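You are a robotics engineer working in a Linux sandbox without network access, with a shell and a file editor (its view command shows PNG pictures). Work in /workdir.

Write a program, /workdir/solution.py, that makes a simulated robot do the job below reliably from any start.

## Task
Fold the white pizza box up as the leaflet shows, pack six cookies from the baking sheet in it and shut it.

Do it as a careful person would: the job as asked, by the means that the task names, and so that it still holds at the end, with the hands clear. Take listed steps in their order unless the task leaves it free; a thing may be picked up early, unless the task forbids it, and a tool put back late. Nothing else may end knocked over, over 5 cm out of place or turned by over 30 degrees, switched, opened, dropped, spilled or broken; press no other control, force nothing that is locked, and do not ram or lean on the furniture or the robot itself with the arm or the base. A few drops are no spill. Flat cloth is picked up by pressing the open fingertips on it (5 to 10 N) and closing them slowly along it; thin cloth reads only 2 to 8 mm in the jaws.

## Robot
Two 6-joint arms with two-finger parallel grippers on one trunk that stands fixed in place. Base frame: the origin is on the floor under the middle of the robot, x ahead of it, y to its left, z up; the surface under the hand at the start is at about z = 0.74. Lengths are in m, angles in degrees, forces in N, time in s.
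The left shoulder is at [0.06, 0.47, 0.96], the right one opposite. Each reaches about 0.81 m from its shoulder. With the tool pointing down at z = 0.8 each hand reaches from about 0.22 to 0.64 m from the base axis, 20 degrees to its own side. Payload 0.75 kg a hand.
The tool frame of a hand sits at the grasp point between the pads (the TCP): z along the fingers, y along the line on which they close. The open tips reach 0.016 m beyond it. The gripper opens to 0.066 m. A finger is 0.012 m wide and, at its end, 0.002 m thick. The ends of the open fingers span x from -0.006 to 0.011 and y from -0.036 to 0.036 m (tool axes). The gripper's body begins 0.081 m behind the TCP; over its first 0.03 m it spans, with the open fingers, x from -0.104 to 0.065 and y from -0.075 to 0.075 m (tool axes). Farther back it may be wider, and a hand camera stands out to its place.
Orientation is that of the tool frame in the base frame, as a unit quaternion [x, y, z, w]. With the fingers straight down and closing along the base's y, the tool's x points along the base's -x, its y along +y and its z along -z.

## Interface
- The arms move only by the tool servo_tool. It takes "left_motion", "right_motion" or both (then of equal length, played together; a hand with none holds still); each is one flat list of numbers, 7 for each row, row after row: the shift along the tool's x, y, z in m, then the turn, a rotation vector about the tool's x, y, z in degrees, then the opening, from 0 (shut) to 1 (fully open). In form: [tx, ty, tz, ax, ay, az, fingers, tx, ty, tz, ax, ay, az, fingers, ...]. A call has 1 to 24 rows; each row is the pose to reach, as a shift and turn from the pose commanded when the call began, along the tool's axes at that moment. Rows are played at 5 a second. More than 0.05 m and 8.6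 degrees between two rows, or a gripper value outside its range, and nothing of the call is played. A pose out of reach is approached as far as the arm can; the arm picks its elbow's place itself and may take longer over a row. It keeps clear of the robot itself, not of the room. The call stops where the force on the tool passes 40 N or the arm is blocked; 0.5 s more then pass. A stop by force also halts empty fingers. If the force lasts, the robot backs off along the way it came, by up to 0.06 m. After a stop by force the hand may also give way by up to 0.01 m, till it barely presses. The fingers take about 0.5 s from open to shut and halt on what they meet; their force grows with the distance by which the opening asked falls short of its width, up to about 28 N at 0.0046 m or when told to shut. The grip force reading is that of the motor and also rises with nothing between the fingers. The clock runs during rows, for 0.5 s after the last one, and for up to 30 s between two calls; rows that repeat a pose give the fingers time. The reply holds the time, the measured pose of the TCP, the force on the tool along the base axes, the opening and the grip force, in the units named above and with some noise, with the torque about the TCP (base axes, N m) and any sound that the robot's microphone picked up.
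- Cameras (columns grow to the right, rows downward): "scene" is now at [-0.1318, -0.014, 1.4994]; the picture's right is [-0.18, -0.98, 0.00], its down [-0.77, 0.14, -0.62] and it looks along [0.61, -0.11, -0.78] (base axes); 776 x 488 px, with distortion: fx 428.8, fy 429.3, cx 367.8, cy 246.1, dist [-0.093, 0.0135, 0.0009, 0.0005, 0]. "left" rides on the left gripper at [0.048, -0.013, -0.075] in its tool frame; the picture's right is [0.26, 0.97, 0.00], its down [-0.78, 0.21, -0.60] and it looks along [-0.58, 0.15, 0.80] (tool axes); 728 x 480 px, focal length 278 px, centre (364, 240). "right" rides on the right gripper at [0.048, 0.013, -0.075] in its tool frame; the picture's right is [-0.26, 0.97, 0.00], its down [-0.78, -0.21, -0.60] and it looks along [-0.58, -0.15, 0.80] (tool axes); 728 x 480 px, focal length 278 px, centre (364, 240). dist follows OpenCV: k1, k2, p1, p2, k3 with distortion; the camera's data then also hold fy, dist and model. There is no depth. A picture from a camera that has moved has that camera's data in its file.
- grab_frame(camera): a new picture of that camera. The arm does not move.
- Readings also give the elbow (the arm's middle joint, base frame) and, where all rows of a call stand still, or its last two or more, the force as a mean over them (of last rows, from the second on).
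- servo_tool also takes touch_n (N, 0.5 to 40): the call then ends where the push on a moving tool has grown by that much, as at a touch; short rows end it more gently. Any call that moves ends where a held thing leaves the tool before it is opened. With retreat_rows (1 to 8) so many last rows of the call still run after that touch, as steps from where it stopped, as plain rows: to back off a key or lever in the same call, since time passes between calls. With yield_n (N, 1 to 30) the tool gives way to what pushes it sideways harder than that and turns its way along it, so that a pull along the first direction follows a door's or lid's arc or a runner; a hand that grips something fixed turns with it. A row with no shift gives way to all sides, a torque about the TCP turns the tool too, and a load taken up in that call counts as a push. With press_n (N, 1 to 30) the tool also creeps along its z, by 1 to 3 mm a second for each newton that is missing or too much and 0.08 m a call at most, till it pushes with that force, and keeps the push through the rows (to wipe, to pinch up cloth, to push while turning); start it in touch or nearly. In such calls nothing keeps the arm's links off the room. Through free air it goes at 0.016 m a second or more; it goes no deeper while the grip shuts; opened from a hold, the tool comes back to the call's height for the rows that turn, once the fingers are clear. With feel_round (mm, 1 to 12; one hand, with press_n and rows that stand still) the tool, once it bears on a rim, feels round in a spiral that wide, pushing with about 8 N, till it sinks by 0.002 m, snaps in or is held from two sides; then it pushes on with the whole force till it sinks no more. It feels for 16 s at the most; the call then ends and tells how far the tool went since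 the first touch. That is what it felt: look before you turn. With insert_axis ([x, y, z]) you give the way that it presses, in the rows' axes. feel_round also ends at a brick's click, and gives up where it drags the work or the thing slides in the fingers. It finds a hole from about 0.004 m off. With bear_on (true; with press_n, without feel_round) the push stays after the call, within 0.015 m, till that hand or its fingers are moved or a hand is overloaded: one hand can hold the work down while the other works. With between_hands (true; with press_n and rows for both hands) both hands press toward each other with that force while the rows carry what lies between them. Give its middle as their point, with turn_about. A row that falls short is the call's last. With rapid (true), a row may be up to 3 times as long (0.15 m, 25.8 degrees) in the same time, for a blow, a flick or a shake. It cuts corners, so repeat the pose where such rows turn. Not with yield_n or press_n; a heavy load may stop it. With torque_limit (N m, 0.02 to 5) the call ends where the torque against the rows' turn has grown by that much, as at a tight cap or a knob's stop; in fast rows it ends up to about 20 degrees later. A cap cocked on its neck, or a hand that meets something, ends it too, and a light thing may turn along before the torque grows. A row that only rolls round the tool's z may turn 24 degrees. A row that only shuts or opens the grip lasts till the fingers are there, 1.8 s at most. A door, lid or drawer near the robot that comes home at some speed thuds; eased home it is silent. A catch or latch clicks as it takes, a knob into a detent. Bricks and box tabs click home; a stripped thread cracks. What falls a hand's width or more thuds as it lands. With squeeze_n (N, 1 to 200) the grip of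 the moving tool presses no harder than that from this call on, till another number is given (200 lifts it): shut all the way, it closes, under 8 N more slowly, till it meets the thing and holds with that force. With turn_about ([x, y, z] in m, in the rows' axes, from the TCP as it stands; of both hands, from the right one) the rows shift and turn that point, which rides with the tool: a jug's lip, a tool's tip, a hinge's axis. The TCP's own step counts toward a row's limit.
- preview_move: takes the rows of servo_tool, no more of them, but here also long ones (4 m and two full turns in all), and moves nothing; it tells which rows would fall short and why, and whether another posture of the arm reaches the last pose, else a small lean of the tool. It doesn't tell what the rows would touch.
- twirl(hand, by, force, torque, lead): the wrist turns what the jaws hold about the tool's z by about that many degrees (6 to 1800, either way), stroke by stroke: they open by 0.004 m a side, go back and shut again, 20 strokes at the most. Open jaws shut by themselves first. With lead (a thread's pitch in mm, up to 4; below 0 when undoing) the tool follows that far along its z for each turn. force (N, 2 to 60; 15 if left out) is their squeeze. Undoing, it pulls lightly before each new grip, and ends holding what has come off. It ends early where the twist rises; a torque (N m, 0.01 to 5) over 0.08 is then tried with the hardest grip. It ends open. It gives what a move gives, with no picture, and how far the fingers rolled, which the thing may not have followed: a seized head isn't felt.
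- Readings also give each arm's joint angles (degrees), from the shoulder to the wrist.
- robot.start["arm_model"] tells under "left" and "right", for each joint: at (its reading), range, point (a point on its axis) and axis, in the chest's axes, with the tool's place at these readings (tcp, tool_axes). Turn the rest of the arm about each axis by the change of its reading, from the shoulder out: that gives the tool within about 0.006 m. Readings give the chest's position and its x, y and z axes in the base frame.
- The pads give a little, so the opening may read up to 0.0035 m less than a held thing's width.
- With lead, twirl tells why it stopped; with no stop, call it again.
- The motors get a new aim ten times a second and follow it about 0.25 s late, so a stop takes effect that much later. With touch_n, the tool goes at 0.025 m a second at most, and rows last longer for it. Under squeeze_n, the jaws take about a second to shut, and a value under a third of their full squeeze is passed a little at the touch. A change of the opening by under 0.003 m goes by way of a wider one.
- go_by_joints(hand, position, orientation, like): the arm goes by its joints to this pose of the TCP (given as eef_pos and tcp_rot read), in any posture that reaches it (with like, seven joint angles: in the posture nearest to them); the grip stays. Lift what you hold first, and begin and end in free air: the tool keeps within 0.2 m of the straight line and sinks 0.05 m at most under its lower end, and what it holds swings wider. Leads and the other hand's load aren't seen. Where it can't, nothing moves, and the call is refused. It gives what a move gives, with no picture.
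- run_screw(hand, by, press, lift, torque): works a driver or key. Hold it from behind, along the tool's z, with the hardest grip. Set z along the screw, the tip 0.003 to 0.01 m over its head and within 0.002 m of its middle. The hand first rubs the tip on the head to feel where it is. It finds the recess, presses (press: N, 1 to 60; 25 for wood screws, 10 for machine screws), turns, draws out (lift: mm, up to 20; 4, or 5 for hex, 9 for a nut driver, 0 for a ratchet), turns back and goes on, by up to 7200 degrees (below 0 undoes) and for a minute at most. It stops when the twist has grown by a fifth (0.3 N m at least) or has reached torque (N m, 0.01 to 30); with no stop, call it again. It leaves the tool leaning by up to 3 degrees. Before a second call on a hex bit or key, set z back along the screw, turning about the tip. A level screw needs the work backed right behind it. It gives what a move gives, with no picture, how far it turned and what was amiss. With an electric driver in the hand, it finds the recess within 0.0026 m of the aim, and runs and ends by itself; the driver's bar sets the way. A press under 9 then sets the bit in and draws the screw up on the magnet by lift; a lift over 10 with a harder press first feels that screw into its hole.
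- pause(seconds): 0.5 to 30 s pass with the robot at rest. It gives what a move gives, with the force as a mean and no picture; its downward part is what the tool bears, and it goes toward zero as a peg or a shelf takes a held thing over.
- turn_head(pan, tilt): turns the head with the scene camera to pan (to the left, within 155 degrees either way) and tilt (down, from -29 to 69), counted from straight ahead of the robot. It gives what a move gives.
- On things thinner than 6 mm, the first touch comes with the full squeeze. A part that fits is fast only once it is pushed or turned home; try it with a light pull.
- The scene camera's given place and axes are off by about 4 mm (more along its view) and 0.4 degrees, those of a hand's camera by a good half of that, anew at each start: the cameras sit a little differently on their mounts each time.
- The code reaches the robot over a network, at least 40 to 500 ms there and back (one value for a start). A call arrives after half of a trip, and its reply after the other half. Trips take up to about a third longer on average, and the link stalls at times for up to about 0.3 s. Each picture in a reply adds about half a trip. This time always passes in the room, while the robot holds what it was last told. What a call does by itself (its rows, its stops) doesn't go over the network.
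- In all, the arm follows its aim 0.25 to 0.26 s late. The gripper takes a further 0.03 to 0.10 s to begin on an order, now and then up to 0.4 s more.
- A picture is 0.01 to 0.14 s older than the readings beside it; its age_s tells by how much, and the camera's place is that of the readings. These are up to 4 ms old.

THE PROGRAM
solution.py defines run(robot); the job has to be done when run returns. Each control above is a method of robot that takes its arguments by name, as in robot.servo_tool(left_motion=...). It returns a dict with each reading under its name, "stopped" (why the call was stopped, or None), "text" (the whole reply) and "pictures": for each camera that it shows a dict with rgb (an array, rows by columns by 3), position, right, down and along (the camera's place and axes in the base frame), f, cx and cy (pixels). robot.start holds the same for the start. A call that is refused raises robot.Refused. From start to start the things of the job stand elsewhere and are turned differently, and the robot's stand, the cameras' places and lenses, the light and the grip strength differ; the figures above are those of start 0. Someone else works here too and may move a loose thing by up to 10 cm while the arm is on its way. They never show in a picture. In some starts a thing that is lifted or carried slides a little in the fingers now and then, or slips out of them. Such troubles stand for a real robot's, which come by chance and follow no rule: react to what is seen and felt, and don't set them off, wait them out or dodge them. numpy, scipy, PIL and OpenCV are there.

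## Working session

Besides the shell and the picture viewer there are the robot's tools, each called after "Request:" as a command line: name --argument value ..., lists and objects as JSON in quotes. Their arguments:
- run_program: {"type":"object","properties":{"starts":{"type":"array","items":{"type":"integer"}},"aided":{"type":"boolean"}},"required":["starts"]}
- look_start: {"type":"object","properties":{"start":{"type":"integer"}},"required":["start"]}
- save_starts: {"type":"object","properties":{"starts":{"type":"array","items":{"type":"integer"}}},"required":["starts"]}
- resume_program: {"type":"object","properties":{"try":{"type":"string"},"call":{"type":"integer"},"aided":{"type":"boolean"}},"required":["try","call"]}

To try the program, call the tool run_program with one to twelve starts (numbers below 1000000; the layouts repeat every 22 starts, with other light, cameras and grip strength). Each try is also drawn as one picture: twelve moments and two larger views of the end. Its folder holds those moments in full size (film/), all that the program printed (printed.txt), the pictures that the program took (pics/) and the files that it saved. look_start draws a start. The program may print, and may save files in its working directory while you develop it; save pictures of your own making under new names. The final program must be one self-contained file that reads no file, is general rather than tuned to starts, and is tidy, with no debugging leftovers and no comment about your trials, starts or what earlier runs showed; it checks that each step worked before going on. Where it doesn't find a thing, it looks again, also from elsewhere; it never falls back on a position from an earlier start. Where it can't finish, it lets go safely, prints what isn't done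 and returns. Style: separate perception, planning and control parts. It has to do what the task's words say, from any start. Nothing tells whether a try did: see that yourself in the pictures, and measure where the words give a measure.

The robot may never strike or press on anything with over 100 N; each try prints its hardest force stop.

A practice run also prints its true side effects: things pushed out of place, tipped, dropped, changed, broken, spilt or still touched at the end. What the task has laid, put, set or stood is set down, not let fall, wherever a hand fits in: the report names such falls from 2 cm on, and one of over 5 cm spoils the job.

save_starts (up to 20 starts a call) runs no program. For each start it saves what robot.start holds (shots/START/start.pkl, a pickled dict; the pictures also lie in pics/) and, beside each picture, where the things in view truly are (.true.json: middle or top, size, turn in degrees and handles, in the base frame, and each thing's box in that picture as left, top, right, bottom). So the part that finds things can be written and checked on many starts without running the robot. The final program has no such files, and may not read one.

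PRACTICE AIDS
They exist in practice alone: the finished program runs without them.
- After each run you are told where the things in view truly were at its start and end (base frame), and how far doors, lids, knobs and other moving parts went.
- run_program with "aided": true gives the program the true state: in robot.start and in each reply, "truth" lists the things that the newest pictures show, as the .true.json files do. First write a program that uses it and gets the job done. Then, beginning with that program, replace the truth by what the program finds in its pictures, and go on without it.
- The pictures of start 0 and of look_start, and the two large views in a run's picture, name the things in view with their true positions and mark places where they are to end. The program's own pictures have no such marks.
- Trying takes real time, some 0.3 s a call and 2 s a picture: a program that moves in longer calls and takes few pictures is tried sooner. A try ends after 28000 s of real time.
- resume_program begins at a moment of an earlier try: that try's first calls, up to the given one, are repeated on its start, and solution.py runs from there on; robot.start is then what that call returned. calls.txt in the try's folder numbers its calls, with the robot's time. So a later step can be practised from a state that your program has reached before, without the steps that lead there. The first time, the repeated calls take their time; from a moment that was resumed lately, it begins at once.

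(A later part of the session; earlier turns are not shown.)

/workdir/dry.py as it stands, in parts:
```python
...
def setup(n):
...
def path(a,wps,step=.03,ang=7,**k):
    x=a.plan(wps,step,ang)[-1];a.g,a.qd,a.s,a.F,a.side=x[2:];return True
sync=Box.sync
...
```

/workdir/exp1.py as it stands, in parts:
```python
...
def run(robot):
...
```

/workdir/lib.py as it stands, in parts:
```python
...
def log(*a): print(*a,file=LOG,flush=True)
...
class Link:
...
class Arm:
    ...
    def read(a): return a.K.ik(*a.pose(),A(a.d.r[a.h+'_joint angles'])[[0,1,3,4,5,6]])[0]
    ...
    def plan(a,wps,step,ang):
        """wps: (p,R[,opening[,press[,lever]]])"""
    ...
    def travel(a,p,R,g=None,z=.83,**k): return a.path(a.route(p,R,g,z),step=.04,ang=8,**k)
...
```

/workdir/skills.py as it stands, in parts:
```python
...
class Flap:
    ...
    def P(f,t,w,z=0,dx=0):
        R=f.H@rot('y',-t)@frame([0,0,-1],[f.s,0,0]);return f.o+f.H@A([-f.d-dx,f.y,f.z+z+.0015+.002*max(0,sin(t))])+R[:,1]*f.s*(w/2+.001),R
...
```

```bash
cd /workdir; cat skills.py
```

```text
from lib import *
def peak_for(rest): return rest/.6+14
def strain(a,poses,other=None,keep=None):
    q,e=a.K.solve(*poses[0][:2]);c=0
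    for w in poses:
        q,e=a.K.ik(w[0],w[1],q)
        if e>1e-3: return 100+e*1e4
        S=a.both(q,w[2] if len(w)>2 and w[2] is not None else .05);low=S[...,2]-S[...,3];m=min((low[0,8:]-TABLE-.028).min(),(S[...,0]-S[...,3]-.172)[low<.87].min(initial=1),1 if other is None else gap(S,other)-.012)
        if keep is not None: keep.append(S)
        c=max(c,max(0,abs(q[5])-140)+max(0,q[4]-120)*5+max(0,16-q[4]+a.off()[4])*3+max(0,32-q[2])*3+abs(q[5])*.02+max(0,-m)*2e3)
    return c
def best(a,fn,options,tag='',other=True,step=.7,quiet=False):
    S=a.o.both() if other is True else other;out=[]
    for i,o in enumerate(options):
        if out and min(out)[0]<i*step: break
        out.append((strain(a,fn(o),S)+i*step,i,o))
    c,i,o=min(out);a.cost=c-i*step
    if c-i*step>12 and not quiet: log('STRAIN',tag,round(c-i*step),o)
    return o
def lean(a,p,t,R):
    u=unit([*(p-a.K.pt[0])[:2],0]);return rot(np.cross(u,UP),t)@R
def park(a):
    s=1 if a.h=='left' else -1;p=A([.27,s*.40,.95]);a.travel(p,rot('z',-s*45)@DOWN,z=.9,hold=0)
class Flap:
    N=21
    def __init__(f,a,b,k,ys=(0,.02,-.02,.04,-.04,.06,-.06),cap=42):
        f.a=a;f.b=b;f.k=k;f.L=PAN[k][3]*1e-3+.0035*(k=='iw');f.d=.016;f.z=0;f.t0=-2.7;f.miss=0;f.gain=1;f.cap=cap;f.locate()
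        def fn(o): f.y,f.s=o;return[f.P(0,.066,.03),f.P(0,.066)]+[f.P(t,.055) for t in(14,21,27,33,39)]
        f.y,f.s=best(a,fn,[(y,s) for y in ys if abs(y)<.05 or k[-1]!='w' or y*f.H[:,1]@b.B[:,1]<0 for s in(1,-1)],k);f.cost=a.cost
        q=a.K.solve(*f.P(0,.05))[0]
        for t in range(0,cap+1,2):
            q,e=a.K.ik(*f.P(t,.05),q)
            if t>20 and not(e<1e-4 and 14<q[4]-a.off()[4]<123 and q[2]>30): break
            f.cap=t
    def locate(f):
        b=f.b;f.o,f.H=b.hinge(f.k);f.ph=b.ang[f.k]
        if f.k=='iw': f.o,f.H=b.hinge('wt');f.o=f.o+f.H[:,0]*.0035;f.ph+=b.ang['wt']
    def sync(f): f.a.d.pic(f.a.h);f.b.sync();f.locate()
    def P(f,t,w,z=0,dx=0):
        R=f.H@rot('y',-t)@frame([0,0,-1],[f.s,0,0]);return f.o+f.H@A([-f.d-dx,f.y,f.z+z+.0015+.002*max(0,sin(t))])+R[:,1]*f.s*(w/2+.001),R
    def W(f,t,w,g=None,N=None,dx=0,z=0): return(*f.P(t,w,z,dx),w if g is None else g,f.N if N is None else N,-f.s*(w/2+.002))
    def pt(f,ph,r): return f.d+r*cos(ph)+.0015*sin(ph),-.0015+r*sin(ph)-.0015*cos(ph)
    def gap(f,ph,t):
        X,Z=f.pt(ph,np.linspace(0,f.L,193));s=-X*sin(t)+Z*cos(t);u=X*cos(t)+Z*sin(t)-np.maximum(0,s-.012)*.12
        return(u[s>=0].max() if(s>=0).any() else u[-1])-.002
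    def roll(f,ph,s):
        X,Z=f.pt(ph,f.L);t=np.degrees(np.arctan2(Z,X)-np.arcsin(min(1,s/np.hypot(X,Z))))
        if ph>90+t: X,Z=f.pt(ph,f.L-s);t=np.degrees(np.arctan2(Z,X))
        return t
    def share(f):
        a=f.a;R=a.true()[1];F=a.force();M=a.moment()-np.cross(R@TIP,F);return .5+f.s*(M@np.cross(R[:,1],UP))/max(F[2],5)/.068
    def rep(f,tag): f.a.rep(tag,f.H)
    def settle(f):
        p,R=f.a.true();w=f.a.width();t=np.degrees(np.arcsin(R[2,1]*f.s));f.z=np.clip((p-R[:,1]*f.s*(w/2+.001))[2]-f.o[2]-.0015,-.003,.003)
    def track(f,ph0,t0,top):
        X,Z=f.pt(ph0,f.L);s=0 if ph0<2 else max(0,Z*cos(t0)-X*sin(t0));out=[]
        for ph in np.arange(ph0,top,.5):
            X,Z=f.pt(ph,f.L);t=np.degrees(np.arctan2(Z,X)-np.arcsin(min(1,s/np.hypot(X,Z))))
            if t>f.cap or ph-t>88: break
            out.append((max(t,t0)+1e-4*len(out),f.gap(ph,t),ph))
        return A(out).T
    def seat(f,flat):
        a=f.a;t=f.t0+(0 if flat else .3 if f.ph<8 else 1);f.z=0;f.N*=f.gain;N=f.N
        a.go(*f.P(t,OPEN,.005),OPEN,fix=1);ok=a.go(*f.W(t,OPEN,N=N*.8),hold=1);shs=[];Fs=[]
        if ok: f.settle()
        for i in range(4):
            if not ok: break
            F=a.force()[2];sh=f.share();shs.append(sh);Fs.append(F);level=not flat or(.8<sh if f.miss else .5<sh<.97)
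            if i and(level and N-1<F<30 or i==3): break
            if not level: t+=np.clip((sh-.8-.15*bool(f.miss))*.7,-.4,.2);f.t0=t=np.clip(t,-3.4,-2.5)
            f.z+=.001*np.clip((F-28)/4,0,2)-.001*np.clip((N*(1 if i else .8)+1-F)/3,0,2);ok=a.go(*f.W(t,OPEN),hold=1)
        f.msg=f'{f.k} {f.ph:.0f} t{t:.1f} z{f.z*1e3:.1f} sh{f1(shs[-2:],1)} F{f1(Fs,0)} N{f.N:.0f}';return t if ok else None
    def tilt(f): return np.degrees(np.arcsin(f.a.true()[1][2,1]*f.s))
    def stroke(f,top):
        a=f.a;ph0=f.ph;flat=ph0<3;f.N=17 if flat else 16 if ph0<7 else 15;f.d=0;X,Z=f.pt(ph0,f.L);f.d=min(.026,.063+max(0,Z-.012)*.12-X);t0=f.seat(flat)
        if t0 is None: return
        dx=.002;T,Wd,Ph=f.track(ph0,t0,24 if flat else top);end=T[-1];g=max(Wd[-1]-.014,.012);seated=f.tilt()
        if flat:
            t0-=.4
            if not a.path([f.W(t0,Wd[0],g,dx=-.001)],squeeze_n=8,hold=3): return
            up=f.tilt()-seated+.25
            if up>.25: t0-=up;a.path([f.W(t0,Wd[0],g,dx=-.001)],hold=1)
        if not a.path([f.W(t0,Wd[0],g,dx=0 if flat else dx)],squeeze_n=min(20,14+3*f.miss) if flat else 9 if ph0<7 else 7,hold=3): return
        seen=a.width();Wd=Wd+np.clip(seen-Wd[0],-.004,.004);f.msg+=f' dt{f.tilt()-seated:.1f} S{a.d.r[a.h+"_grip_force"]:.0f}'
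        ts=np.r_[t0+.4*np.arange(1,7),np.arange(t0+3.4,end-.5,1.2),end] if flat else np.r_[t0+1,t0+2.5,np.arange(t0+4.5,end-1,3),end]
        way=lambda ts,dx,k=0:[f.W(t,np.interp(t,T,Wd),g,(f.N+max(0,t)*(.45 if flat else .17))*(1 if not k else min(1,.2+t/20)),dx=dx) for t in ts]
        ok=a.path(way(ts,dx),hold=1 if flat else 4);f.a.d.pic(a.h);f.rep(f.msg+f' w{seen*1e3:.0f} top {Ph[-1]:.0f} w{Wd[-1]*1e3:.0f}')
        if ok: a.path(way(np.linspace(end,t0+3,int(end/6)+2)[1:],0,1)+[f.W(t0+3,Wd[0],g,0,z=.001),f.W(t0+3,OPEN,OPEN,0,z=.001)],hold=1)
    def fold(f,dwell=20,full=True):
        a=f.a;a.travel(*f.P(0,OPEN,.02),OPEN);f.sync();bad=0
        while bad<7:
            need=50 if f.ph<48 or not full else max(50,wring_plan(a,f.b,f.k)[0][0]-17)
            if f.ph>=need: break
            ph=f.ph;n=a.stops;f.stroke(95 if f.ph<12 else 125);f.gain*=.85 if a.stops>n else 1;p,R=a.want();a.path([(p+UP*.004,R,None,0),(p+UP*.006,R,OPEN),f.P(0,OPEN,.012)],hold=0);f.sync();bad+=f.ph<ph+2
            if f.ph<3: f.miss+=1;f.t0=max(-3.4,f.t0-.25)
        a.go(*f.P(0,OPEN,.05),hold=0)
        if bad>=7: raise Unreachable('not folded')
        for i in range(2):
            if full and f.b.ang[f.k]<74: wring(a,f.b,f.k,dwell)
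def wring_plan(a,b,k,peak=136):
    h,H=b.hinge(k);L=PAN[k][3]*1e-3;r=L-.019
    def fn(o):
        e0,e1,y,s=o;ph=max(b.ang[k],e0-17);out=.6*L*(cos(ph)-cos(e0));es=np.r_[e0,e0,np.linspace(e0,e1,9)[1:]]
        zs=[L*(sin(ph)-sin(e0))]*2+[.001]+[.002]*7;E=[H@rot('y',-e) for e in es]
        return[(h+H@A([out,y,z])+E[:,0]*(r+.03*(i==0)),frame(-E[:,0],E[:,2]*s),0 if i>1 else .046) for i,(E,z) in enumerate(zip(E,zs))]
    opts=[(e0,e1,y,s) for e0 in sorted({max(b.ang[k],e) for e in(58,66,74,82,90)}) for e1 in range(peak,peak-21,-5) for y in(0,.03,-.03,.055,-.055) for s in(1,-1)]
    opts.sort(key=lambda o:max(0,o[0]-17-b.ang[k])*.8+o[0]*.15+peak-o[1]+abs(o[2])*40);o=best(a,fn,opts,k,step=.08);return o,fn(o)[1:]
def wring(a,b,k,dwell):
    o,w=wring_plan(a,b,k);p,R,g=w[0];ph=b.ang[k]
    pinch(a,p-R[:,2]*.015,R,.015,g);ok=a.path(w[1:],step=.012,ang=6,hold=2);a.d.pic(a.h);a.rep(f'wring {k} {ph:.0f} {f1(o[:2],0)} {o[2:]}')
    if ok: a.d.call('pause',seconds=dwell);a.path([(*x[:2],0) for x,e in zip(w[::-1],np.linspace(o[1],o[0],9)) if e>.6*o[1]],hold=0)
    unpinch(a,.03,.04);a.d.pic(a.h);b.sync();a.rep('rest')
def crease(a,b,k,peak=163,dwell=4):
    h,H=b.hinge(k);L=PAN[k][3]*1e-3;ph=b.ang[k]
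    def fn(o):
        y,yaw=o;R=H@rot('z',yaw)@DOWN;out=[]
        for e in np.linspace(ph,peak,13):
            E=H@rot('y',-e);out.append((h+H[:,1]*y+E[:,0]*L+UP*.0015*abs(cos(e))+H[:,0]*np.interp(e,[90,120,150],[0,.0035,.007]),R,0,np.interp(e,[85,105,130,155],[5,9,9,4])))
        return out
    o=best(a,fn,[(y,yaw) for y in(0,.03,-.03) for yaw in(0,180)],k);w=fn(o);p,R=w[0][:2]
    a.travel(p+UP*.008,R,0);a.go(p+UP*.004,R,fix=1);a.path(w[:1],hold=1);a.rep(f'crease {k} {o}');a.path(w[1:6],hold=0);a.rep('mid');ok=a.path(w[6:],hold=2);a.rep('top');a.d.call('pause',seconds=dwell)
    a.path([(x[0]+UP*.004,R,0,0) for x in w[-2:2:-1]]+[(w[3][0]+UP*.035,R)],hold=0);a.d.pic(a.h);b.sync();a.rep('rest')
def room(b,x,closed):
    """largest y of the box centre that keeps it off the cookie sheet"""
    P=A([c[:2]+.05*A([cos(t),sin(t)]) for c in b.d.cookies0 for t in range(0,360,30)])
    return P[np.abs(P[:,0]-x)<.115,1].min(initial=1)-(.105 if closed else .207)-.008
def pinch(a,p,R,depth=.018,g=.04,S=200):
    a.travel(p-R[:,2]*.015,R,g);a.go(p+R[:,2]*depth,R,g,fix=1);a.shut(0,S);a.rep('pinch')
def unpinch(a,back=.035,g=.045):
    p,R=a.want();a.path([(p,R,g),(p,R,g),(p-R[:,2]*back,R,g)],hold=0)
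def carry(a,b,k,o,yaw):
    def grip(o_,B_,k,y,s):
        h,H=b.hinge(k);D=B_@b.B.T;h=o_+D@(h-b.o);H=D@H;return h+H@A([.024*cos(b.ang[k]),y,.048]),H@frame([0,0,-1],[s,0,0])
    B1=rot('z',yaw);g=best(a,lambda x:[grip(b.o,b.B,*x),grip(o,B1,*x)],[(k,y,s) for y in(0,.03,-.03,.06,-.06) for k in('ls','rs') if b.ang[k]>65 for s in(1,-1)],'carry')
    p,R=grip(b.o,b.B,*g);pinch(a,p,R,.025,.055);p1,R1=grip(o,B1,*g);a.go(p1+R1[:,2]*.025+UP*.001,R1,step=.012,ang=3);unpinch(a,.04,.06);a.d.pic(a.h);b.sync();a.rep('carried')
def pin_pose(a,b,xs,y,other,tilts=range(0,41,5)):
    def fn(o):
        t,x,w=o;p=b.W(x,y,1.5);R=lean(a,p,t,b.B@rot('z',w)@DOWN);return[(p+UP*z,R,0) for z in(.06,0)]
    return fn(best(a,fn,[(t,x,w) for t in tilts for x in xs for w in(180,0,90,-90)],'pin',other,.1))[1][:2]
def pin(a,p,R,N=15):
    a.travel(p+UP*.008,R,0);a.go(p+UP*.001,R,0,N,0,hold=1);a.rep('pin')
def unpin(a,away=0):
    p,R=a.want();a.path([(p+UP*.003,R,None,0),(p+UP*.08+away,R)],hold=0)
def ear_way(b,k,s,peak=165,side=86):
    h,H=b.hinge(k,{PAN[k][0]:side});up=H[:,1]*np.sign(H[2,1]);out=[]
    for e in np.linspace(b.ang[k],peak,9):
        E=H@rot('y',-e);out.append((h+E[:,0]*.044+up*.009,frame(-up,E[:,2]*s),0))
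    return out
def ear_cost(a,b,k): return min((strain(a,ear_way(b,k,s)),s) for s in(1,-1))
def ear(a,b,k,dwell=6):
    s=best(a,lambda s:ear_way(b,k,s),(1,-1),k);w=ear_way(b,k,s);p,R,_=w[0]
    pinch(a,p-R[:,2]*.016,R,.016,.035,12);ok=a.path(w[1:],step=.012,ang=8,hold=2);a.d.pic(a.h);a.rep(f'ear {k} {s}');a.d.call('pause',seconds=dwell)
    a.path(w[-2:3:-1],hold=0);unpinch(a,.035,.025);a.d.pic(a.h);b.sync();a.rep('ear rest')
def D(a): return A([-cos(a),sin(a)])
def chain(ph,ps,r): return(48.2*D(ph)+6.9*D(ph+min(ps*.85,90))+r*D(ph+ps)+1.5*D(ph+ps-90))*1e-3
def fpose(b,uz,tilt,w,x,s):
    o,H=b.hinge('fw');R=H@rot('y',tilt)@frame([0,0,-1],[s,0,0]);return o+H@A([-uz[0],x,uz[1]])+R[:,1]*s*(w/2+.001),R
def raise_front(a,b,shift):
    l=a.o;d=a.d;h,H=b.hinge('rs')
    def grip(o): y,s,t=o;return[(h+H@A([0,y,.022]),H@rot('y',t)@frame([0,0,-1],[s,0,0]))]
    p,R=grip(best(a,grip,[(y,s,t) for t in(3,10) for y in(.06,.04) for s in(1,-1)],'hold'))[0]
    pinch(a,p-R[:,2]*.025,R,.025,.055);a.go(p+UP*.036,R,step=.012);d.pic('left');a.rep('lifted')
    def fn(o):
        top,t,x,s=o;out=[]
        for u,z,tt in[(125,30,t),(122,4,t),(87,4,t)]+[(87*cos(ph)+3*sin(ph),max(4,87*sin(ph)-3*cos(ph)),t) for ph in np.linspace(10,top,7)]:
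            q,Q=fpose(b,A([-u,z])*1e-3,tt,-.002,x,s);out.append((q-Q[:,1]*s*.034,Q,OPEN))
        return out
    o=best(l,fn,[(top,t,x,s) for top in(96,85,75) for t in(44,) for x in(.04,.02) for s in(1,-1)],'slip');w=fn(o)
    l.travel(*w[0]);l.path(w[1:3],step=.012);d.pic('left');l.rep(f'slipped {o}')
    a.go(p+UP*.001,R,step=.012);l.path(w[3:7],step=.02);d.pic('left');l.rep('half');l.path(w[7:],step=.02,hold=3);d.pic('left');l.rep('raised')
    l.path([w[-2],w[-3],(w[-3][0]-w[-3][1][:,2]*.05,w[-3][1])],hold=0);a.go(p+UP*.001+shift,R,step=.015);unpinch(a,.04,.06);d.pic('left');b.sync();l.rep('front rest')
VARIANT=[0]
ROLL=[(90,0,36,35),(90,22,35,33),(90,45,33,30),(90,68,32,27),(90,90,32,24),(90,105,31,21),(90,120,30,18),(90,135,29,14),(90,150,28,10),(90,165,27,6),(90,180,26,0)]
def roll_way(b,o):
    t1,x,s,side=o;ph0=b.ang['fw'];ps0=b.ang['wt']+b.ang['iw'];h,H=b.hinge('fw');out=[]
    def pose(c,t,w,k=1):
        R=H@rot('y',t)@rot('x',side*k)@frame([0,0,-1],[s,0,0]);return h+H@A([-c[0],x,c[1]])+R[:,1]*s*(w/2+.001),R,w
    c=chain(ph0,ps0,47);out=[pose(c+[-.014,-.004],40,.012),pose(c+[-.012,-.018],40,.012),pose(chain(ph0+4,ps0,38),40,.012),pose(chain((ph0+90)/2,ps0,38),38,.012)]
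    for ph,ps,r,t in ROLL:
        c=chain(ph,max(ps,ps0),r);t=max(t,t1);out.append(pose(c,t,.03 if ps<10 else .06 if ps<=90 else(c[0]+.0015)/cos(t)-.002+np.interp(ps,[105,150,165],[.016,.005,0])))
    return out
def side_hold(b,o):
    k,y,s,back=o;h,H=b.hinge(k);return h+H@A([0,y*np.sign(H[:,1]@b.B[:,1]),.022]),H@rot('y',-3)@rot('x',-back*np.sign(H[:,1]@b.B[:,1]))@frame([0,0,-1],[s,0,0])
def roll_plan(l,b):
    a=l.o;out=[];ways=[(t,x,s,side) for side in(0,-15,-30,-42) for t in(0,4,8) for x in(.05,.02,0) for s in(1,-1)]
    ways.sort(key=lambda o:o[0]*2+abs(o[3])*.3+abs(o[1]-.05)*80);cache={}
    for hold in[(k,y,s,back) for k in('rs','ls') for y,back in((.055,25),(.03,20)) for s in(1,-1)]:
        S=[];c=strain(a,[(*side_hold(b,hold),0)],None,S)
        if c>15: continue
        o=best(l,lambda o:roll_way(b,o),ways,'',S[0],.15,True);out.append((c+l.cost+ways.index(o)*.15+2*(hold[0]=='ls')+2*(hold[1]<.05),hold,o))
    return min(out)
def roll_front(l,b):
    a=l.o;c,hold,o=roll_plan(l,b);log('roll',round(c),hold,o);park(l);p,R=side_hold(b,hold);pinch(a,p-R[:,2]*.025,R,.025,.055);a.go(p-UP*.001,R,0,10,0,hold=2)
    a.d.pic('scene');b.sync();a.rep('held');w=roll_way(b,o);l.travel(*w[0],z=.87)
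    def rep(tag): l.d.pic(l.h);l.rep(tag)
    for i,j in((1,5),(5,7),(7,9),(9,11),(11,13),(13,15)): l.path(w[i:j],step=.008,ang=4,hold=1,squeeze_n=200);rep('roll')
    P,Q=w[-1][:2];l.go(P-UP*.002,Q,0,hold=5,squeeze_n=200);rep('shut')
    for i in range(2):
        if l.width()<.0105: break
        l.go(*w[-4][:2],.036,hold=3);l.go(w[-4][0]-UP*.007,w[-4][1],fix=1);rep('again');l.path([(x[0]-UP*.004,*x[1:]) for x in w[-2:]],step=.005);l.shut();rep('shut')
    a.go(p,R,0,0);unpinch(a,.04,.06)
    def fn(o): h,H=b.hinge('fw');return[(h+H@A([-.006,o[0],.051+z]),H@rot('y',-o[1])@rot('x',o[2])@frame([0,0,-1],[0,o[3],0]),0) for z in(.02,0)]
    b.sync();o=best(a,fn,[(x,t,side,s) for t in(20,30,40) for x,side in((-.07,0),(-.07,15),(-.08,30)) for s in(1,-1)],'top');a.travel(*fn(o)[0]);a.d.pic('right');b.sync();u=fn(o);a.go(u[1][0]+UP*.005,u[1][1],fix=1)
    for N in(10,18,25): a.go(*u[1],N,0,hold=2)
    a.rep(f'top {o}')
    l.go(*l.want(),.02,hold=3);l.go(*l.want(),.035,hold=3);rep('open')
    a.path([(*u[1],0,0),(u[1][0]+UP*.03+b.B[:,1]*.06,u[1][1])]);unpinch(l,.06,.04);l.d.pic(l.h);b.sync();l.rep('front done')
def lid_point(b,bw,l,x,r,z):
    o,R=b.panel('l',{'bw':bw,'l':l});return o+R@A([x,150+r,z])*1e-3,R
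def hold_front(l,b):
    def fn(o):
        t,side,x=o;R=b.B@rot('y',side)@rot('x',t)@rot('z',-90)@DOWN;return[(b.W(x,-99+5.5*cos(t),49.7+5.5*sin(t)+z),R,0) for z in(20,0)]
    w=fn(best(l,fn,[(t,side,x) for t in(35,42) for side in(0,15) for x in(0,30)],'anchor',None));l.travel(*w[0],z=.86);l.d.pic('left');l.go(w[1][0]+UP*.005,w[1][1],fix=1);l.go(*w[1],10,0,hold=1);l.rep('anchor')
def lift_lid(a,b):
    def fn(o):
        t,s=o;return[(lid_point(b,th*.75,th*.25,92,115,27)[0],b.B@rot('x',np.interp(th,[0,45,100],[0,t*.8,t]))@frame([0,0,-1],[s,0,0]),0) for th in np.linspace(0,t+50,9)]
    o=best(a,fn,[(t,s) for t in(45,38,30,22) for s in(1,-1)],'lift');w=fn(o);p,R,_=w[0]
    pinch(a,p+UP*.014,R,.014,.04,8);a.path(w[1:],step=.015,ang=5,hold=5);a.d.pic('scene');a.rep(f'lid lifted {o}')
    ok=a.path(w[-2:3:-1],step=.02,hold=0);unpinch(a,.05,.03);a.d.pic('scene');b.sync();a.rep('lid rest')
def sweep_lid(a,b,end=138):
    bw0,l0=b.ang['bw'],b.ang['l'];ths=np.linspace(bw0+l0-5,end,10)
    def fn(o):
        t,yaw=o;out=[]
        for th in ths:
            bw=min(88,th-l0);p,R=lid_point(b,bw,th-bw,-40,np.interp(th,[60,125],[170,105]),-1.5-np.interp(th,[90,170],[5,1])-22*np.tan(np.radians(max(0,115-t-th))))
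            out.append((p,b.B@rot('x',-t)@rot('z',yaw)@DOWN,0))
        return out
    o=best(a,fn,[(t,yaw) for t in(38,30,22,15) for yaw in(90,-90,180,0)],'sweep');w=fn(o)
    a.travel(w[0][0]+b.B@A([0,.03,.02]),w[0][1],0,z=.98)
    for i,j in((0,4),(4,7),(7,10)):
        a.path(w[i:j],step=.015,hold=2);a.d.pic('scene');a.rep(f'sweep {o} {ths[j-1]:.0f}')
def tuck_way(b,o):
    t,side,x,s=o;w=.050-max(0,t-15)*.0009;R=b.B@rot('y',side)@rot('x',t)@frame([0,0,-1],[0,s,0]);out=[];f0=b.ang['lf']
    for al,ph,back,up in[(42,f0,14,25),(40,f0,12,0),(30,f0,10,0),(24,f0,4,0),(20,(f0+106)/2,0,0),(16.5,106,0,0),(12,106,0,0),(8,104,0,0),(7.5,104,14,0),(5,104,22,0),(2,104,22,0),(-1,104,22,0)]:
        u=A([-cos(al),sin(al)]);n=A([sin(al),cos(al)]);m=u*sin(ph)+n*cos(ph);F=A([101.5,48.5])+192.5*u;c=A([cos(t),sin(t)])*(w*1e3+2)
        P=F+np.linalg.solve([n,m],[1.5+5*abs(sin(side))-n@c,1.5])+u*back+n*up+c/2;out.append((b.W(x,*P),R,w))
    return out
def back_stop(a,b,x):
    def fn(o): return[(b.W(x,y,z),b.B@rot('x',-o[0])@rot('z',o[1])@DOWN,.06) for y,z in((135,40),(108,24))]
    w=fn(best(a,fn,[(t,yaw) for t in(35,28) for yaw in(90,-90)],'stop',None));p,R=a.want();a.path([(p-R[:,2]*.03+b.B[:,1]*.04,R)],hold=0);a.travel(*w[0],z=.87);a.go(*w[1],fix=1)
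def shut_lid(l,b):
    a=l.o;unpin(l,-b.B[:,1]*.07);o=best(l,lambda o:tuck_way(b,o),[(t,side,x,s) for side in(0,12,24) for t in(15,20,25) for x in(45,) for s in(1,-1)],'tuck');w=tuck_way(b,o)
    l.travel(w[0][0]-b.B[:,1]*.04+UP*.02,*w[0][1:],z=.93);l.path(w[:3],step=.012);l.d.pic('scene');l.rep(f'took {o}');back_stop(a,b,30);a.d.pic('right');a.rep('stop')
    for i,j in((3,4),(4,6),(6,7),(7,8),(8,9),(9,11),(11,12)):
        l.path(w[i:j],step=.006,hold=2);l.d.pic('scene');l.rep(f'tuck {j}')
    l.d.pic('left');l.d.call('pause',seconds=8);unpin(l);l.d.pic('scene');l.rep('let go');unpin(a,b.B[:,1]*.03);l.d.call('pause',seconds=3);l.d.pic('scene');l.rep('free')
SLOTS=[(-52,32),(52,32),(0,56),(0,-6),(-52,-36),(52,-36)]
def walls(b,placed):
    S=[(*b.W(x,y,z),-.006) for u in np.linspace(-95,95,25) for z in(30,47) for x,y in[(96,u),(-96,u),(u,-95),(u,-101)]+[(u,98)]*int(abs(u)>38)]
    return A(S+[(*(p+rot('z',t)@A([.021,0,.005])),-.006) for p in placed for t in range(0,360,20)])
def cookie_way(a,p,o):
    t,psi,flip=o;u=p-a.K.pt[0];R=rot('z',np.degrees(np.arctan2(u[1],u[0]))+psi)@rot('y',-t)@rot('z',flip)@DOWN
    return[(p+R[:,2]*.006+UP*(z+.001),R,g) for z,g in((.065,.05),(0,.054))]
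def cookie_pose(a,p,S,tilts):
    fn=lambda o:cookie_way(a,p,o);opts=[(t,psi,flip) for t in tilts for psi in(0,20,-20,45,-45,70,-70,90,-90) if t==0 or abs(psi)<50 for flip in(180,0)]
    o=best(a,fn,opts,'',S,.05,True);return a.cost,o
def move_cookie(a,b,p,q,S,S0):
    c,o=cookie_pose(a,q,S,range(0,41,5));c0,o0=cookie_pose(a,p,S0,range(max(0,o[0]-15),o[0]+16,5));o0=(*o0[:2],o[2]) if o[0]>0<o0[0] else o0
    w=cookie_way(a,p,o0);a.travel(*w[0][:2],OPEN if p[2]>.7527 else .058);a.d.pic(a.h);a.go(*w[1][:2],fix=1);a.shut(.04,9);a.rep(f'cookie {o0} {o} {c0:.0f} {c:.0f}')
    w=cookie_way(a,q+UP*.025*abs(sin(o[0]-o0[0])),o);a.travel(*w[0][:2],z=.83);a.d.pic(a.h);a.go(w[1][0]+UP*.003,w[1][1],fix=1,step=.02);a.go(*w[1][:2]);a.rep('set');a.go(*w[1][:2],.056,hold=2);a.go(*w[0][:2]);a.d.pic(a.h)
    log('placed',[f1(b.B.T@(x-q)*1e3,0) for x in a.d.cookies if np.linalg.norm(x-q)<.04])
def pack(l,b):
    a=l.o;d=l.d;d.pic('scene');b.sync();todo=sorted([c for c in d.cookies if np.abs(b.B.T@(c-b.o)).max()>.1],key=lambda c:c[1]);placed=[];slots=[b.W(x,y,10.5) for x,y in SLOTS];busy=None
    def use(h):
        nonlocal busy
        if busy not in(None,h): park(busy)
        busy=h;return h
    for q in slots:
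        S=walls(b,placed);p=todo.pop(0)
        if cookie_pose(l,q,S,range(0,31,5))[0]<10: move_cookie(use(l),b,p,q,S,S)
        elif cookie_pose(a,p,S,range(0,16,5))[0]<10: move_cookie(use(a),b,p,q,S,S)
        else: move_cookie(use(l),b,p,slots[-1],S,S);move_cookie(use(a),b,slots[-1],q,S,S)
        placed.append(q)
    park(busy)
def begin(robot):
    d=Link(robot);d.cookies0=d.cookies;b=Box(d);a=Arm(d,'right');l=Arm(d,'left');a.o=l;l.o=a;a.calib(b)
    for x,y,yaw,t in[(20,-60,0,0),(-50,20,70,20),(40,60,-60,0),(-30,240,-100,0)]:
        a.travel(b.W(x,y,110),rot('z',yaw)@rot('x',t)@DOWN);a.calib(b)
    a.touch(b.W(0,30,1.5),DOWN);park(a);d.pic('scene')
    for x,y,yaw,t0 in[(30,-190,-90,0),(0,-120,-40,25),(50,-150,-140,10)]:
        p=b.W(x,y,120);fn=lambda t:[(p,lean(l,p,t,rot('z',yaw)@DOWN))];l.travel(*fn(best(l,fn,range(t0,50,5),other=None))[0]);l.calib(b)
    l.touch(*pin_pose(l,b,(0,30),-128,None));park(l)
    return d,b,a,l
```

```bash
cd /workdir; cat main_dev.py; echo ------; cat exp1.py; echo -----; cat dry.py; echo ----; cat vis.py
```

```text
import sys,traceback; sys.path.insert(0,'/workdir')
from skills import *
def run(robot):
    d,b,a,l=begin(robot);VARIANT[0]=0 if b.o[0]<.4 else 1 if b.o[1]>-.23 else 2;x0,y0=b.o[:2];y0=min(y0,-.185,room(b,.385,0)-.02);at=lambda x,y:A([x,y,b.o[2]])
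    def look(y=200):
        a.travel(b.W(0,y,130),b.B@rot('z',180)@DOWN,0);d.pic('scene');b.sync()
    def tray():
        f=min((Flap(a,b,k) for k in('ls','rs')),key=lambda f:f.cost+(b.o[0]-.405)*(100 if f.k=='ls' else -100));f.fold()
        k='rs' if f.k=='ls' else 'ls';carry(a,b,f.k,at(.43 if k=='rs' else .35,y0),180)
        Flap(a,b,k).fold();carry(a,b,'rs',at(.385 if y0<-.21 else .36,y0),180)
        if min(b.ang['ls'],b.ang['rs'])<70: raise Unreachable('sides')
        look();pin(l,*pin_pose(l,b,(0,),-150,None));ear(a,b,'lbe');ear(a,b,'rbe');unpin(l);park(l)
        for k in('lfe','rfe'): ear(a,b,k)
        carry(a,b,'rs',at(max(.385,x0-.04),y0),180);look(150);log('#front')
        raise_front(a,b,A([-.01,np.clip(min(-.12,room(b,.385,1)-.025)-b.o[1],0,.12),0]));look(150)
        roll_front(l,b);park(l);look();a.rep('#tray')
    def lid():
        y=max(y0,min(-.1,room(b,.385,1)-.02))
        for k,x in(('llw',max(.37,x0-.08)),('lf',None),('rlw',.43)):
            if x: carry(a,b,'rs',at(x,y),180)
            Flap(a,b,k).fold(10,k!='lf')
            if k!='lf': crease(a,b,k,163,3)
        carry(a,b,'rs',at(max(.35,x0-.05),y),180);park(a);log('#cookies');pack(l,b);look(260);log('#lid')
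        hold_front(l,b);lift_lid(a,b);sweep_lid(a,b);shut_lid(l,b);park(a);park(l);d.pic('scene');a.rep('end')
    try:
        tray()
        if b.ang['iw']>80 and b.ang['fw']>80: lid()
    except Unreachable: log(traceback.format_exc()[-500:])
------
import sys,traceback; sys.path.insert(0,'/workdir')
from skills import *
def run(robot):
    d=Link(robot);b=Box(d);a=Arm(d,'right');l=Arm(d,'left');a.o=l;l.o=a;a.calib(b);park(l)
    for x,y,yaw,t in[(20,-60,0,0),(-50,20,70,20),(40,60,-60,0),(-30,240,-100,0)]:
        a.travel(b.W(x,y,110),rot('z',yaw)@rot('x',t)@DOWN);a.calib(b)
    a.touch(b.W(0,30,1.5),DOWN)
    for k in('llw','ls'):
        f=Flap(a,b,k,ys=(0,.02,-.02,.04))
        if f.cost>50: continue
        a.travel(*f.P(0,OPEN,.02),OPEN);f.sync()
        for dx in(.003,0,.006):
          for t0 in(-2.9,-2.5,-2.1,-1.7):
            f.ph=0;f.N=17;f.d=min(.026,.063-f.L);f.z=0
            a.go(*f.P(t0,OPEN,.005),OPEN,fix=1);ok=a.go(*f.W(t0,OPEN,N=13),hold=1)
            if ok:
                f.settle();F=a.force()[2];f.z+=.001*np.clip((F-28)/4,0,2)-.001*np.clip((14.6-F)/3,0,2);ok=a.go(*f.W(t0,OPEN),hold=1)
            if ok:
                sh=f.share();F=a.force()[2];ti=f.tilt();T,Wd,Ph=f.track(0,t0,13.4);g=Wd[-1]-.022;end=T[-1]
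                ok=a.path([f.W(t0,Wd[0],g,dx=0)],squeeze_n=8,hold=3);w1=a.width()
            if ok: ok=a.path([f.W(t0,Wd[0],g,dx=dx)],squeeze_n=14,hold=2)
            if ok:
                w2=a.width();Fx=(f.H.T@a.force())[0];t2=f.tilt();sh2=f.share();S=d.r['right_grip_force'];Wd=Wd+np.clip(w2-Wd[0],-.004,.004);ts=np.r_[t0+.4*np.arange(1,7),np.arange(t0+3.4,end-.5,1.2),end]
                way=lambda ts,dx,k=0:[f.W(t,np.interp(t,T,Wd),g,(f.N+max(0,t)*.45),dx=dx) for t in ts]
                ok=a.path(way(ts,dx),hold=1);d.pic('right')
                log(f"{k} dx{dx*1e3:.0f} t{t0} ti{ti:.1f}/{t2:.1f} sh{sh:.1f}/{sh2:.1f} F{F:.0f} w{w1*1e3:.0f}/{w2*1e3:.0f}/{a.width()*1e3:.0f} S{S:.0f} Fx{Fx:.0f}/{(f.H.T@a.force())[0]:.0f} tilt{f.tilt()-end:.1f} ->",d.now.get(k,{}).get('now'))
                if ok: a.path(way([t0+6,t0+3],0)+[f.W(t0+3,Wd[0],g,0,z=.001)],hold=0)
            p,R=a.want();a.path([(p+UP*.004,R,None,0),(p+UP*.006,R,OPEN),f.P(0,OPEN,.012)],hold=0);f.sync()
        a.go(*f.P(0,OPEN,.05),hold=0);a.rep('end')
-----
import sys;sys.path.insert(0,'/workdir')
import lib,skills
from skills import *
lib.LOG=sys.stdout;lib.save=skills.save=lambda *a:0
def setup(n):
    st=pickle.load(open(f'shots/{n}/start.pkl','rb'));T={}
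    for c in('left','right','scene'):
        for t in json.load(open(f'shots/{n}/pics/000_{c}.true.json'))['things']: T[t['name']]=t
    T.setdefault('baking sheet',dict(name='baking sheet',centre=[.4,.3,0],size=[.15,.25],yaw=90))
    st['truth']=[t for t in T.values() if t['name']!='cookie']+list({tuple(t['centre']):t for c in('left','right','scene') for t in json.load(open(f'shots/{n}/pics/000_{c}.true.json'))['things'] if t['name']=='cookie'}.values())
    st['left_grip_force']=st['right_grip_force']=0
    class Rb: start=st
    return Rb
def path(a,wps,step=.03,ang=7,**k):
    x=a.plan(wps,step,ang)[-1];a.g,a.qd,a.s,a.F,a.side=x[2:];return True
sync=Box.sync
def once(b):
    if not hasattr(b,'o'): sync(b)
    return b
Arm.shut=lambda a,g=0,S=0:a.go(*a.want(),g);Arm.width=lambda a:.008;Arm.path=path;Arm.true=Arm.want;Arm.rep=lambda *a:0;Link.pic=lambda *a:0;Link.call=lambda *a,**k:0;Box.sync=once
rd=Arm.read;Arm.read=lambda a:a.qd if hasattr(a,'qd') else rd(a);Arm.force=lambda a:A([0,0,20.]);Arm.calib=lambda *a:0;Arm.refit=lambda *a:0;Flap.share=lambda f:.7
def after(o,name,fx):
    f=getattr(o,name)
    def g(*a,**k): r=f(*a,**k);fx(*a);return r
    setattr(o,name,g)
after(Flap,'stroke',lambda f,top:f.b.ang.update({f.k:5 if f.ph<3 else 22 if f.ph<10 else .6*(top-20)}))
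after(skills,'wring',lambda a,b,k,*_:b.ang.update({k:82}))
after(skills,'crease',lambda a,b,k,*_:b.ang.update({k:95}))
after(skills,'ear',lambda a,b,k,*_:b.ang.update({k:87}))
after(skills,'carry',lambda a,b,k,o,yaw:b.__dict__.update(o=o,B=rot('z',yaw)))
after(skills,'raise_front',lambda a,b,s:(b.ang.update(fw=44),b.__dict__.update(o=b.o+s)))
after(skills,'roll_front',lambda a,b:b.ang.update(fw=90,wt=90,iw=90))
after(skills,'lift_lid',lambda a,b:b.ang.update(bw=35,l=8))
if __name__=='__main__':
    import main_dev
    for n in sys.argv[1:]: print('==',n);main_dev.run(setup(n))
----
import numpy as np, cv2, json
from scipy.spatial.transform import Rotation as Rot
from scipy.ndimage import map_coordinates
A=np.array
HALF=A([(0,-203.6),(36,-203.6),(38,-206.6),(68,-206.6),(70,-203.6),(90.8,-203.6),(93.3,-156.6),(99,-156.6),(99,-158.8),(132.6,-158.8),(142.6,-140),(142.6,-98),(144.6,-98),(144.6,100),(142.6,100),(142.6,137),(132.6,155.6),(100,155.6),(93.5,157.5),(103,161.6),(113.5,171),(123.5,184.5),(132,202),(132,323),(92.7,337),(92.5,342.5),(88,345.5),(75.8,383.4),(0,383.4)])*1e-3
def outline(half=None):
    H=HALF if half is None else half
    return np.r_[H[1:-1],H[-2:0:-1]*[-1,1]]
SLOTS=[A([(34.5,-96.7),(34.5,-92.5),(71,-92.5),(71,-96.7)])*1e-3,A([(-71,-96.7),(-71,-92.5),(-34.5,-92.5),(-34.5,-96.7)])*1e-3]
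def samples(step=0.006):
    P=[];T=[];I=[];k=0
    for poly in [outline()]+SLOTS:
        for a,b in zip(poly,np.roll(poly,-1,0)):
            L=np.linalg.norm(b-a);k+=1
            if L<0.008: continue
            n=max(1,int(L/step))
            for t in (np.arange(n)+.5)/n: P.append([*(a+(b-a)*t),0.003]);T.append([*((b-a)/L),0]);I.append(k-1)
    return A(P),A(T),A(I)
class Cam:
    def __init__(s,c):
        s.c=c;s.R=Rot.from_matrix(A([c['right'],c['down'],c['along']]).T).as_matrix();s.p=A(c['position'],float);s.rgb=c['rgb']
    @staticmethod
    def load(f):
        c=json.load(open(f+'.json'));c['rgb']=cv2.imread(f+'.png')[...,::-1].copy();return Cam(c)
    def px(s,q):
        c=s.c;z=np.maximum(q[...,2],1e-3);x,y=q[...,0]/z,q[...,1]/z
        if 'dist' in c:
            k1,k2,p1,p2,k3=c['dist'];r2=np.minimum(x*x+y*y,3);k=1+k1*r2+k2*r2*r2+k3*r2**3
            x,y=x*k+2*p1*x*y+p2*(r2+2*x*x),y*k+p1*(r2+2*y*y)+2*p2*x*y
        return np.stack([c['f']*x+c['cx']-.5,c.get('fy',c['f'])*y+c['cy']-.5],-1)
def fit_flat(cam,o,B,ranges=(40,30,20,12,8,5,3,3),dbg=None):
    """returns camera (p,R) in box frame"""
    P,T,I=samples();N=np.c_[T[:,1],-T[:,0],T[:,2]]
    R=B.T@cam.R;p=B.T@(cam.p-o)
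    blue=cv2.GaussianBlur(cam.rgb[...,2].astype(np.float32),(0,0),0.7);lum=cam.rgb.max(2).astype(np.float32)
    dark=cv2.morphologyEx((lum<55).astype(np.uint8),cv2.MORPH_OPEN,np.ones((7,7)));dark=cv2.dilate(dark,np.ones((7,7))).astype(np.float32)
    H,W=blue.shape;p0=p.copy()
    for rg in ranges:
        f=lambda X,p=p,R=R:cam.px((X-p)@R)
        u=f(P);t=f(P+T*1e-3)-u;t/=np.linalg.norm(t,axis=1)[:,None]+1e-9;n=np.c_[t[:,1],-t[:,0]];n*=np.sign(((f(P+N*1e-3)-u)*n).sum(1))[:,None]
        s=np.arange(-rg-1,rg+1.01,0.5);L=u[:,None]+s[None,:,None]*n[:,None]
        pr=map_coordinates(blue,[L[...,1],L[...,0]],order=1,mode='nearest');dk=map_coordinates(dark,[L[...,1],L[...,0]],order=0,cval=1)
        g=(pr[:,:-4]-pr[:,4:])*(dk[:,2:-2]<.5);sc=g*np.exp(-.5*(s[2:-2]/rg)**2);k=np.clip(sc.argmax(1),1,g.shape[1]-2);i=np.arange(len(k))
        a,b,c=g[i,k-1],g[i,k],g[i,k+1];d=s[2:-2][k]+0.5*np.clip(.5*(a-c)/np.minimum(a-2*b+c,-1e-6),-.5,.5)
        ok=(b>15)&(dk[:,len(s)//2]<.5)&(((P-p)@R)[:,2]>0.03)&(a>0)&(c>0)
        tgt=u+d[:,None]*n
        for it in range(4):
            def res(x): return ((cam.px((P[ok]-p-x[:3])@(Rot.from_rotvec(x[3:]).as_matrix()@R))-tgt[ok])*n[ok]).sum(1)
            r=res(np.zeros(6));J=A([(res(e*1e-5)-r)/1e-5 for e in np.eye(6)]).T
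            sg=max(0.5,rg/6);w=1/(1+(r/sg)**2)/sg**2;Pw=np.diag([1/.004**2]*3+[0]*3)
            x=-np.linalg.solve(J.T@(J*w[:,None])+Pw+1e-6*np.eye(6),J.T@(w*r)+Pw@np.r_[p-p0,0,0,0])
            p=p+x[:3];R=Rot.from_rotvec(x[3:]).as_matrix()@R
    if dbg is not None: dbg.update(I=I[ok],r=r,P=P[ok],scale=np.linalg.norm(((cam.px((P+N*1e-3-p)@R)-cam.px((P-p)@R))*n).sum(1)[:,None],axis=1)[ok])
    return p,R,int((np.abs(r)<1).sum()),float(np.median(np.abs(r)))
def ortho(cam,p,R,s=2000,yr=(-0.22,0.40),xr=(-0.155,0.155)):
    Y,X=np.meshgrid(np.arange(yr[0],yr[1],1/s),np.arange(xr[0],xr[1],1/s))
    uv=cam.px((np.stack([X,Y,0*X+.003],-1)-p)@R).astype(np.float32)
    im=cv2.remap(cam.rgb[...,::-1].copy(),uv[...,0],uv[...,1],cv2.INTER_CUBIC)
    for poly in [outline()]+SLOTS: cv2.polylines(im,[np.round((poly[:,::-1]-[yr[0],xr[0]])*s*8).astype(np.int32)],True,(0,0,255),1,cv2.LINE_AA,3)
    return im
```

```bash
cd /workdir; cat lg; nproc; free -g; python3 - <<'E'
import re
s=open('exp1.py').read()
s=s.replace("""        f=Flap(a,b,k,ys=(0,.02,-.02,.04))
        if f.cost>50: continue
        a.travel(*f.P(0,OPEN,.02),OPEN);f.sync()
""","""        f=Flap(a,b,k,ys=(0,.02,-.02,.04))
        if f.cost>20: log('skip',k);continue
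        try: a.travel(*f.P(0,OPEN,.02),OPEN);f.sync();a.plan([f.P(-2.9,OPEN),f.P(13,.05)],.03,7)
        except Unreachable: log('skip',k);continue
""")
open('exp1.py','w').write(s)
E
cp exp1.py solution.py; python3 - <<'E'
import sys;sys.path.insert(0,'/workdir')
import dry,exp1,lib
lib.Link.pic=lambda s,*a:0
for n in (4,12,17,18,6,1,20,3):
    print('==',n)
    import io,contextlib
    try:
        buf=io.StringIO();lib.LOG=buf
        exp1.run(dry.setup(n));print([l[:30] for l in buf.getvalue().split('\n') if 'skip' in l or 'STRAIN' in l])
    except Exception as e: print('ERR',repr(e))
E
```

```text
#!/bin/bash
for f in $(ls -d /workdir/runs/$1*); do echo "== $f"; grep -v 'calib\|^touch\|pinch r\|^  \|Traceback\|^$' $f/log.txt | sed -E 's/ e \[[^]]*\] \[[^]]*\]//; s/^STOP stopped in (row [0-9]+) \((left|right) hand\): (.{30}).*/STOP \1 \2 \3/; s/ d[0-9]+ z[-0-9.]+ t[-0-9.]+//; s/ 74[12]\]/]/' | cut -c1-190 | sed -n "${2:-1},${3:-999}p"; tail -n 2 $f/printed.txt | cut -c1-200; done
2
               total        used        free      shared  buff/cache   available
Mem:               3           0           3           0           0           3
Swap:              0           0           0
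== 4
[]
== 12
['skip ls']
== 17
[]
== 18
['STRAIN llw 17 (0.04, -1)']
== 6
['STRAIN llw 33 (0.04, -1)', 'skip llw']
== 1
[]
== 20
ERR Unreachable('right 0.018 [41.0 69.1 13.3 18.2 106.8 -25.1] [0.455 -0.043 0.851]')
== 3
['STRAIN llw 29 (0.04, -1)', 'skip llw']
```

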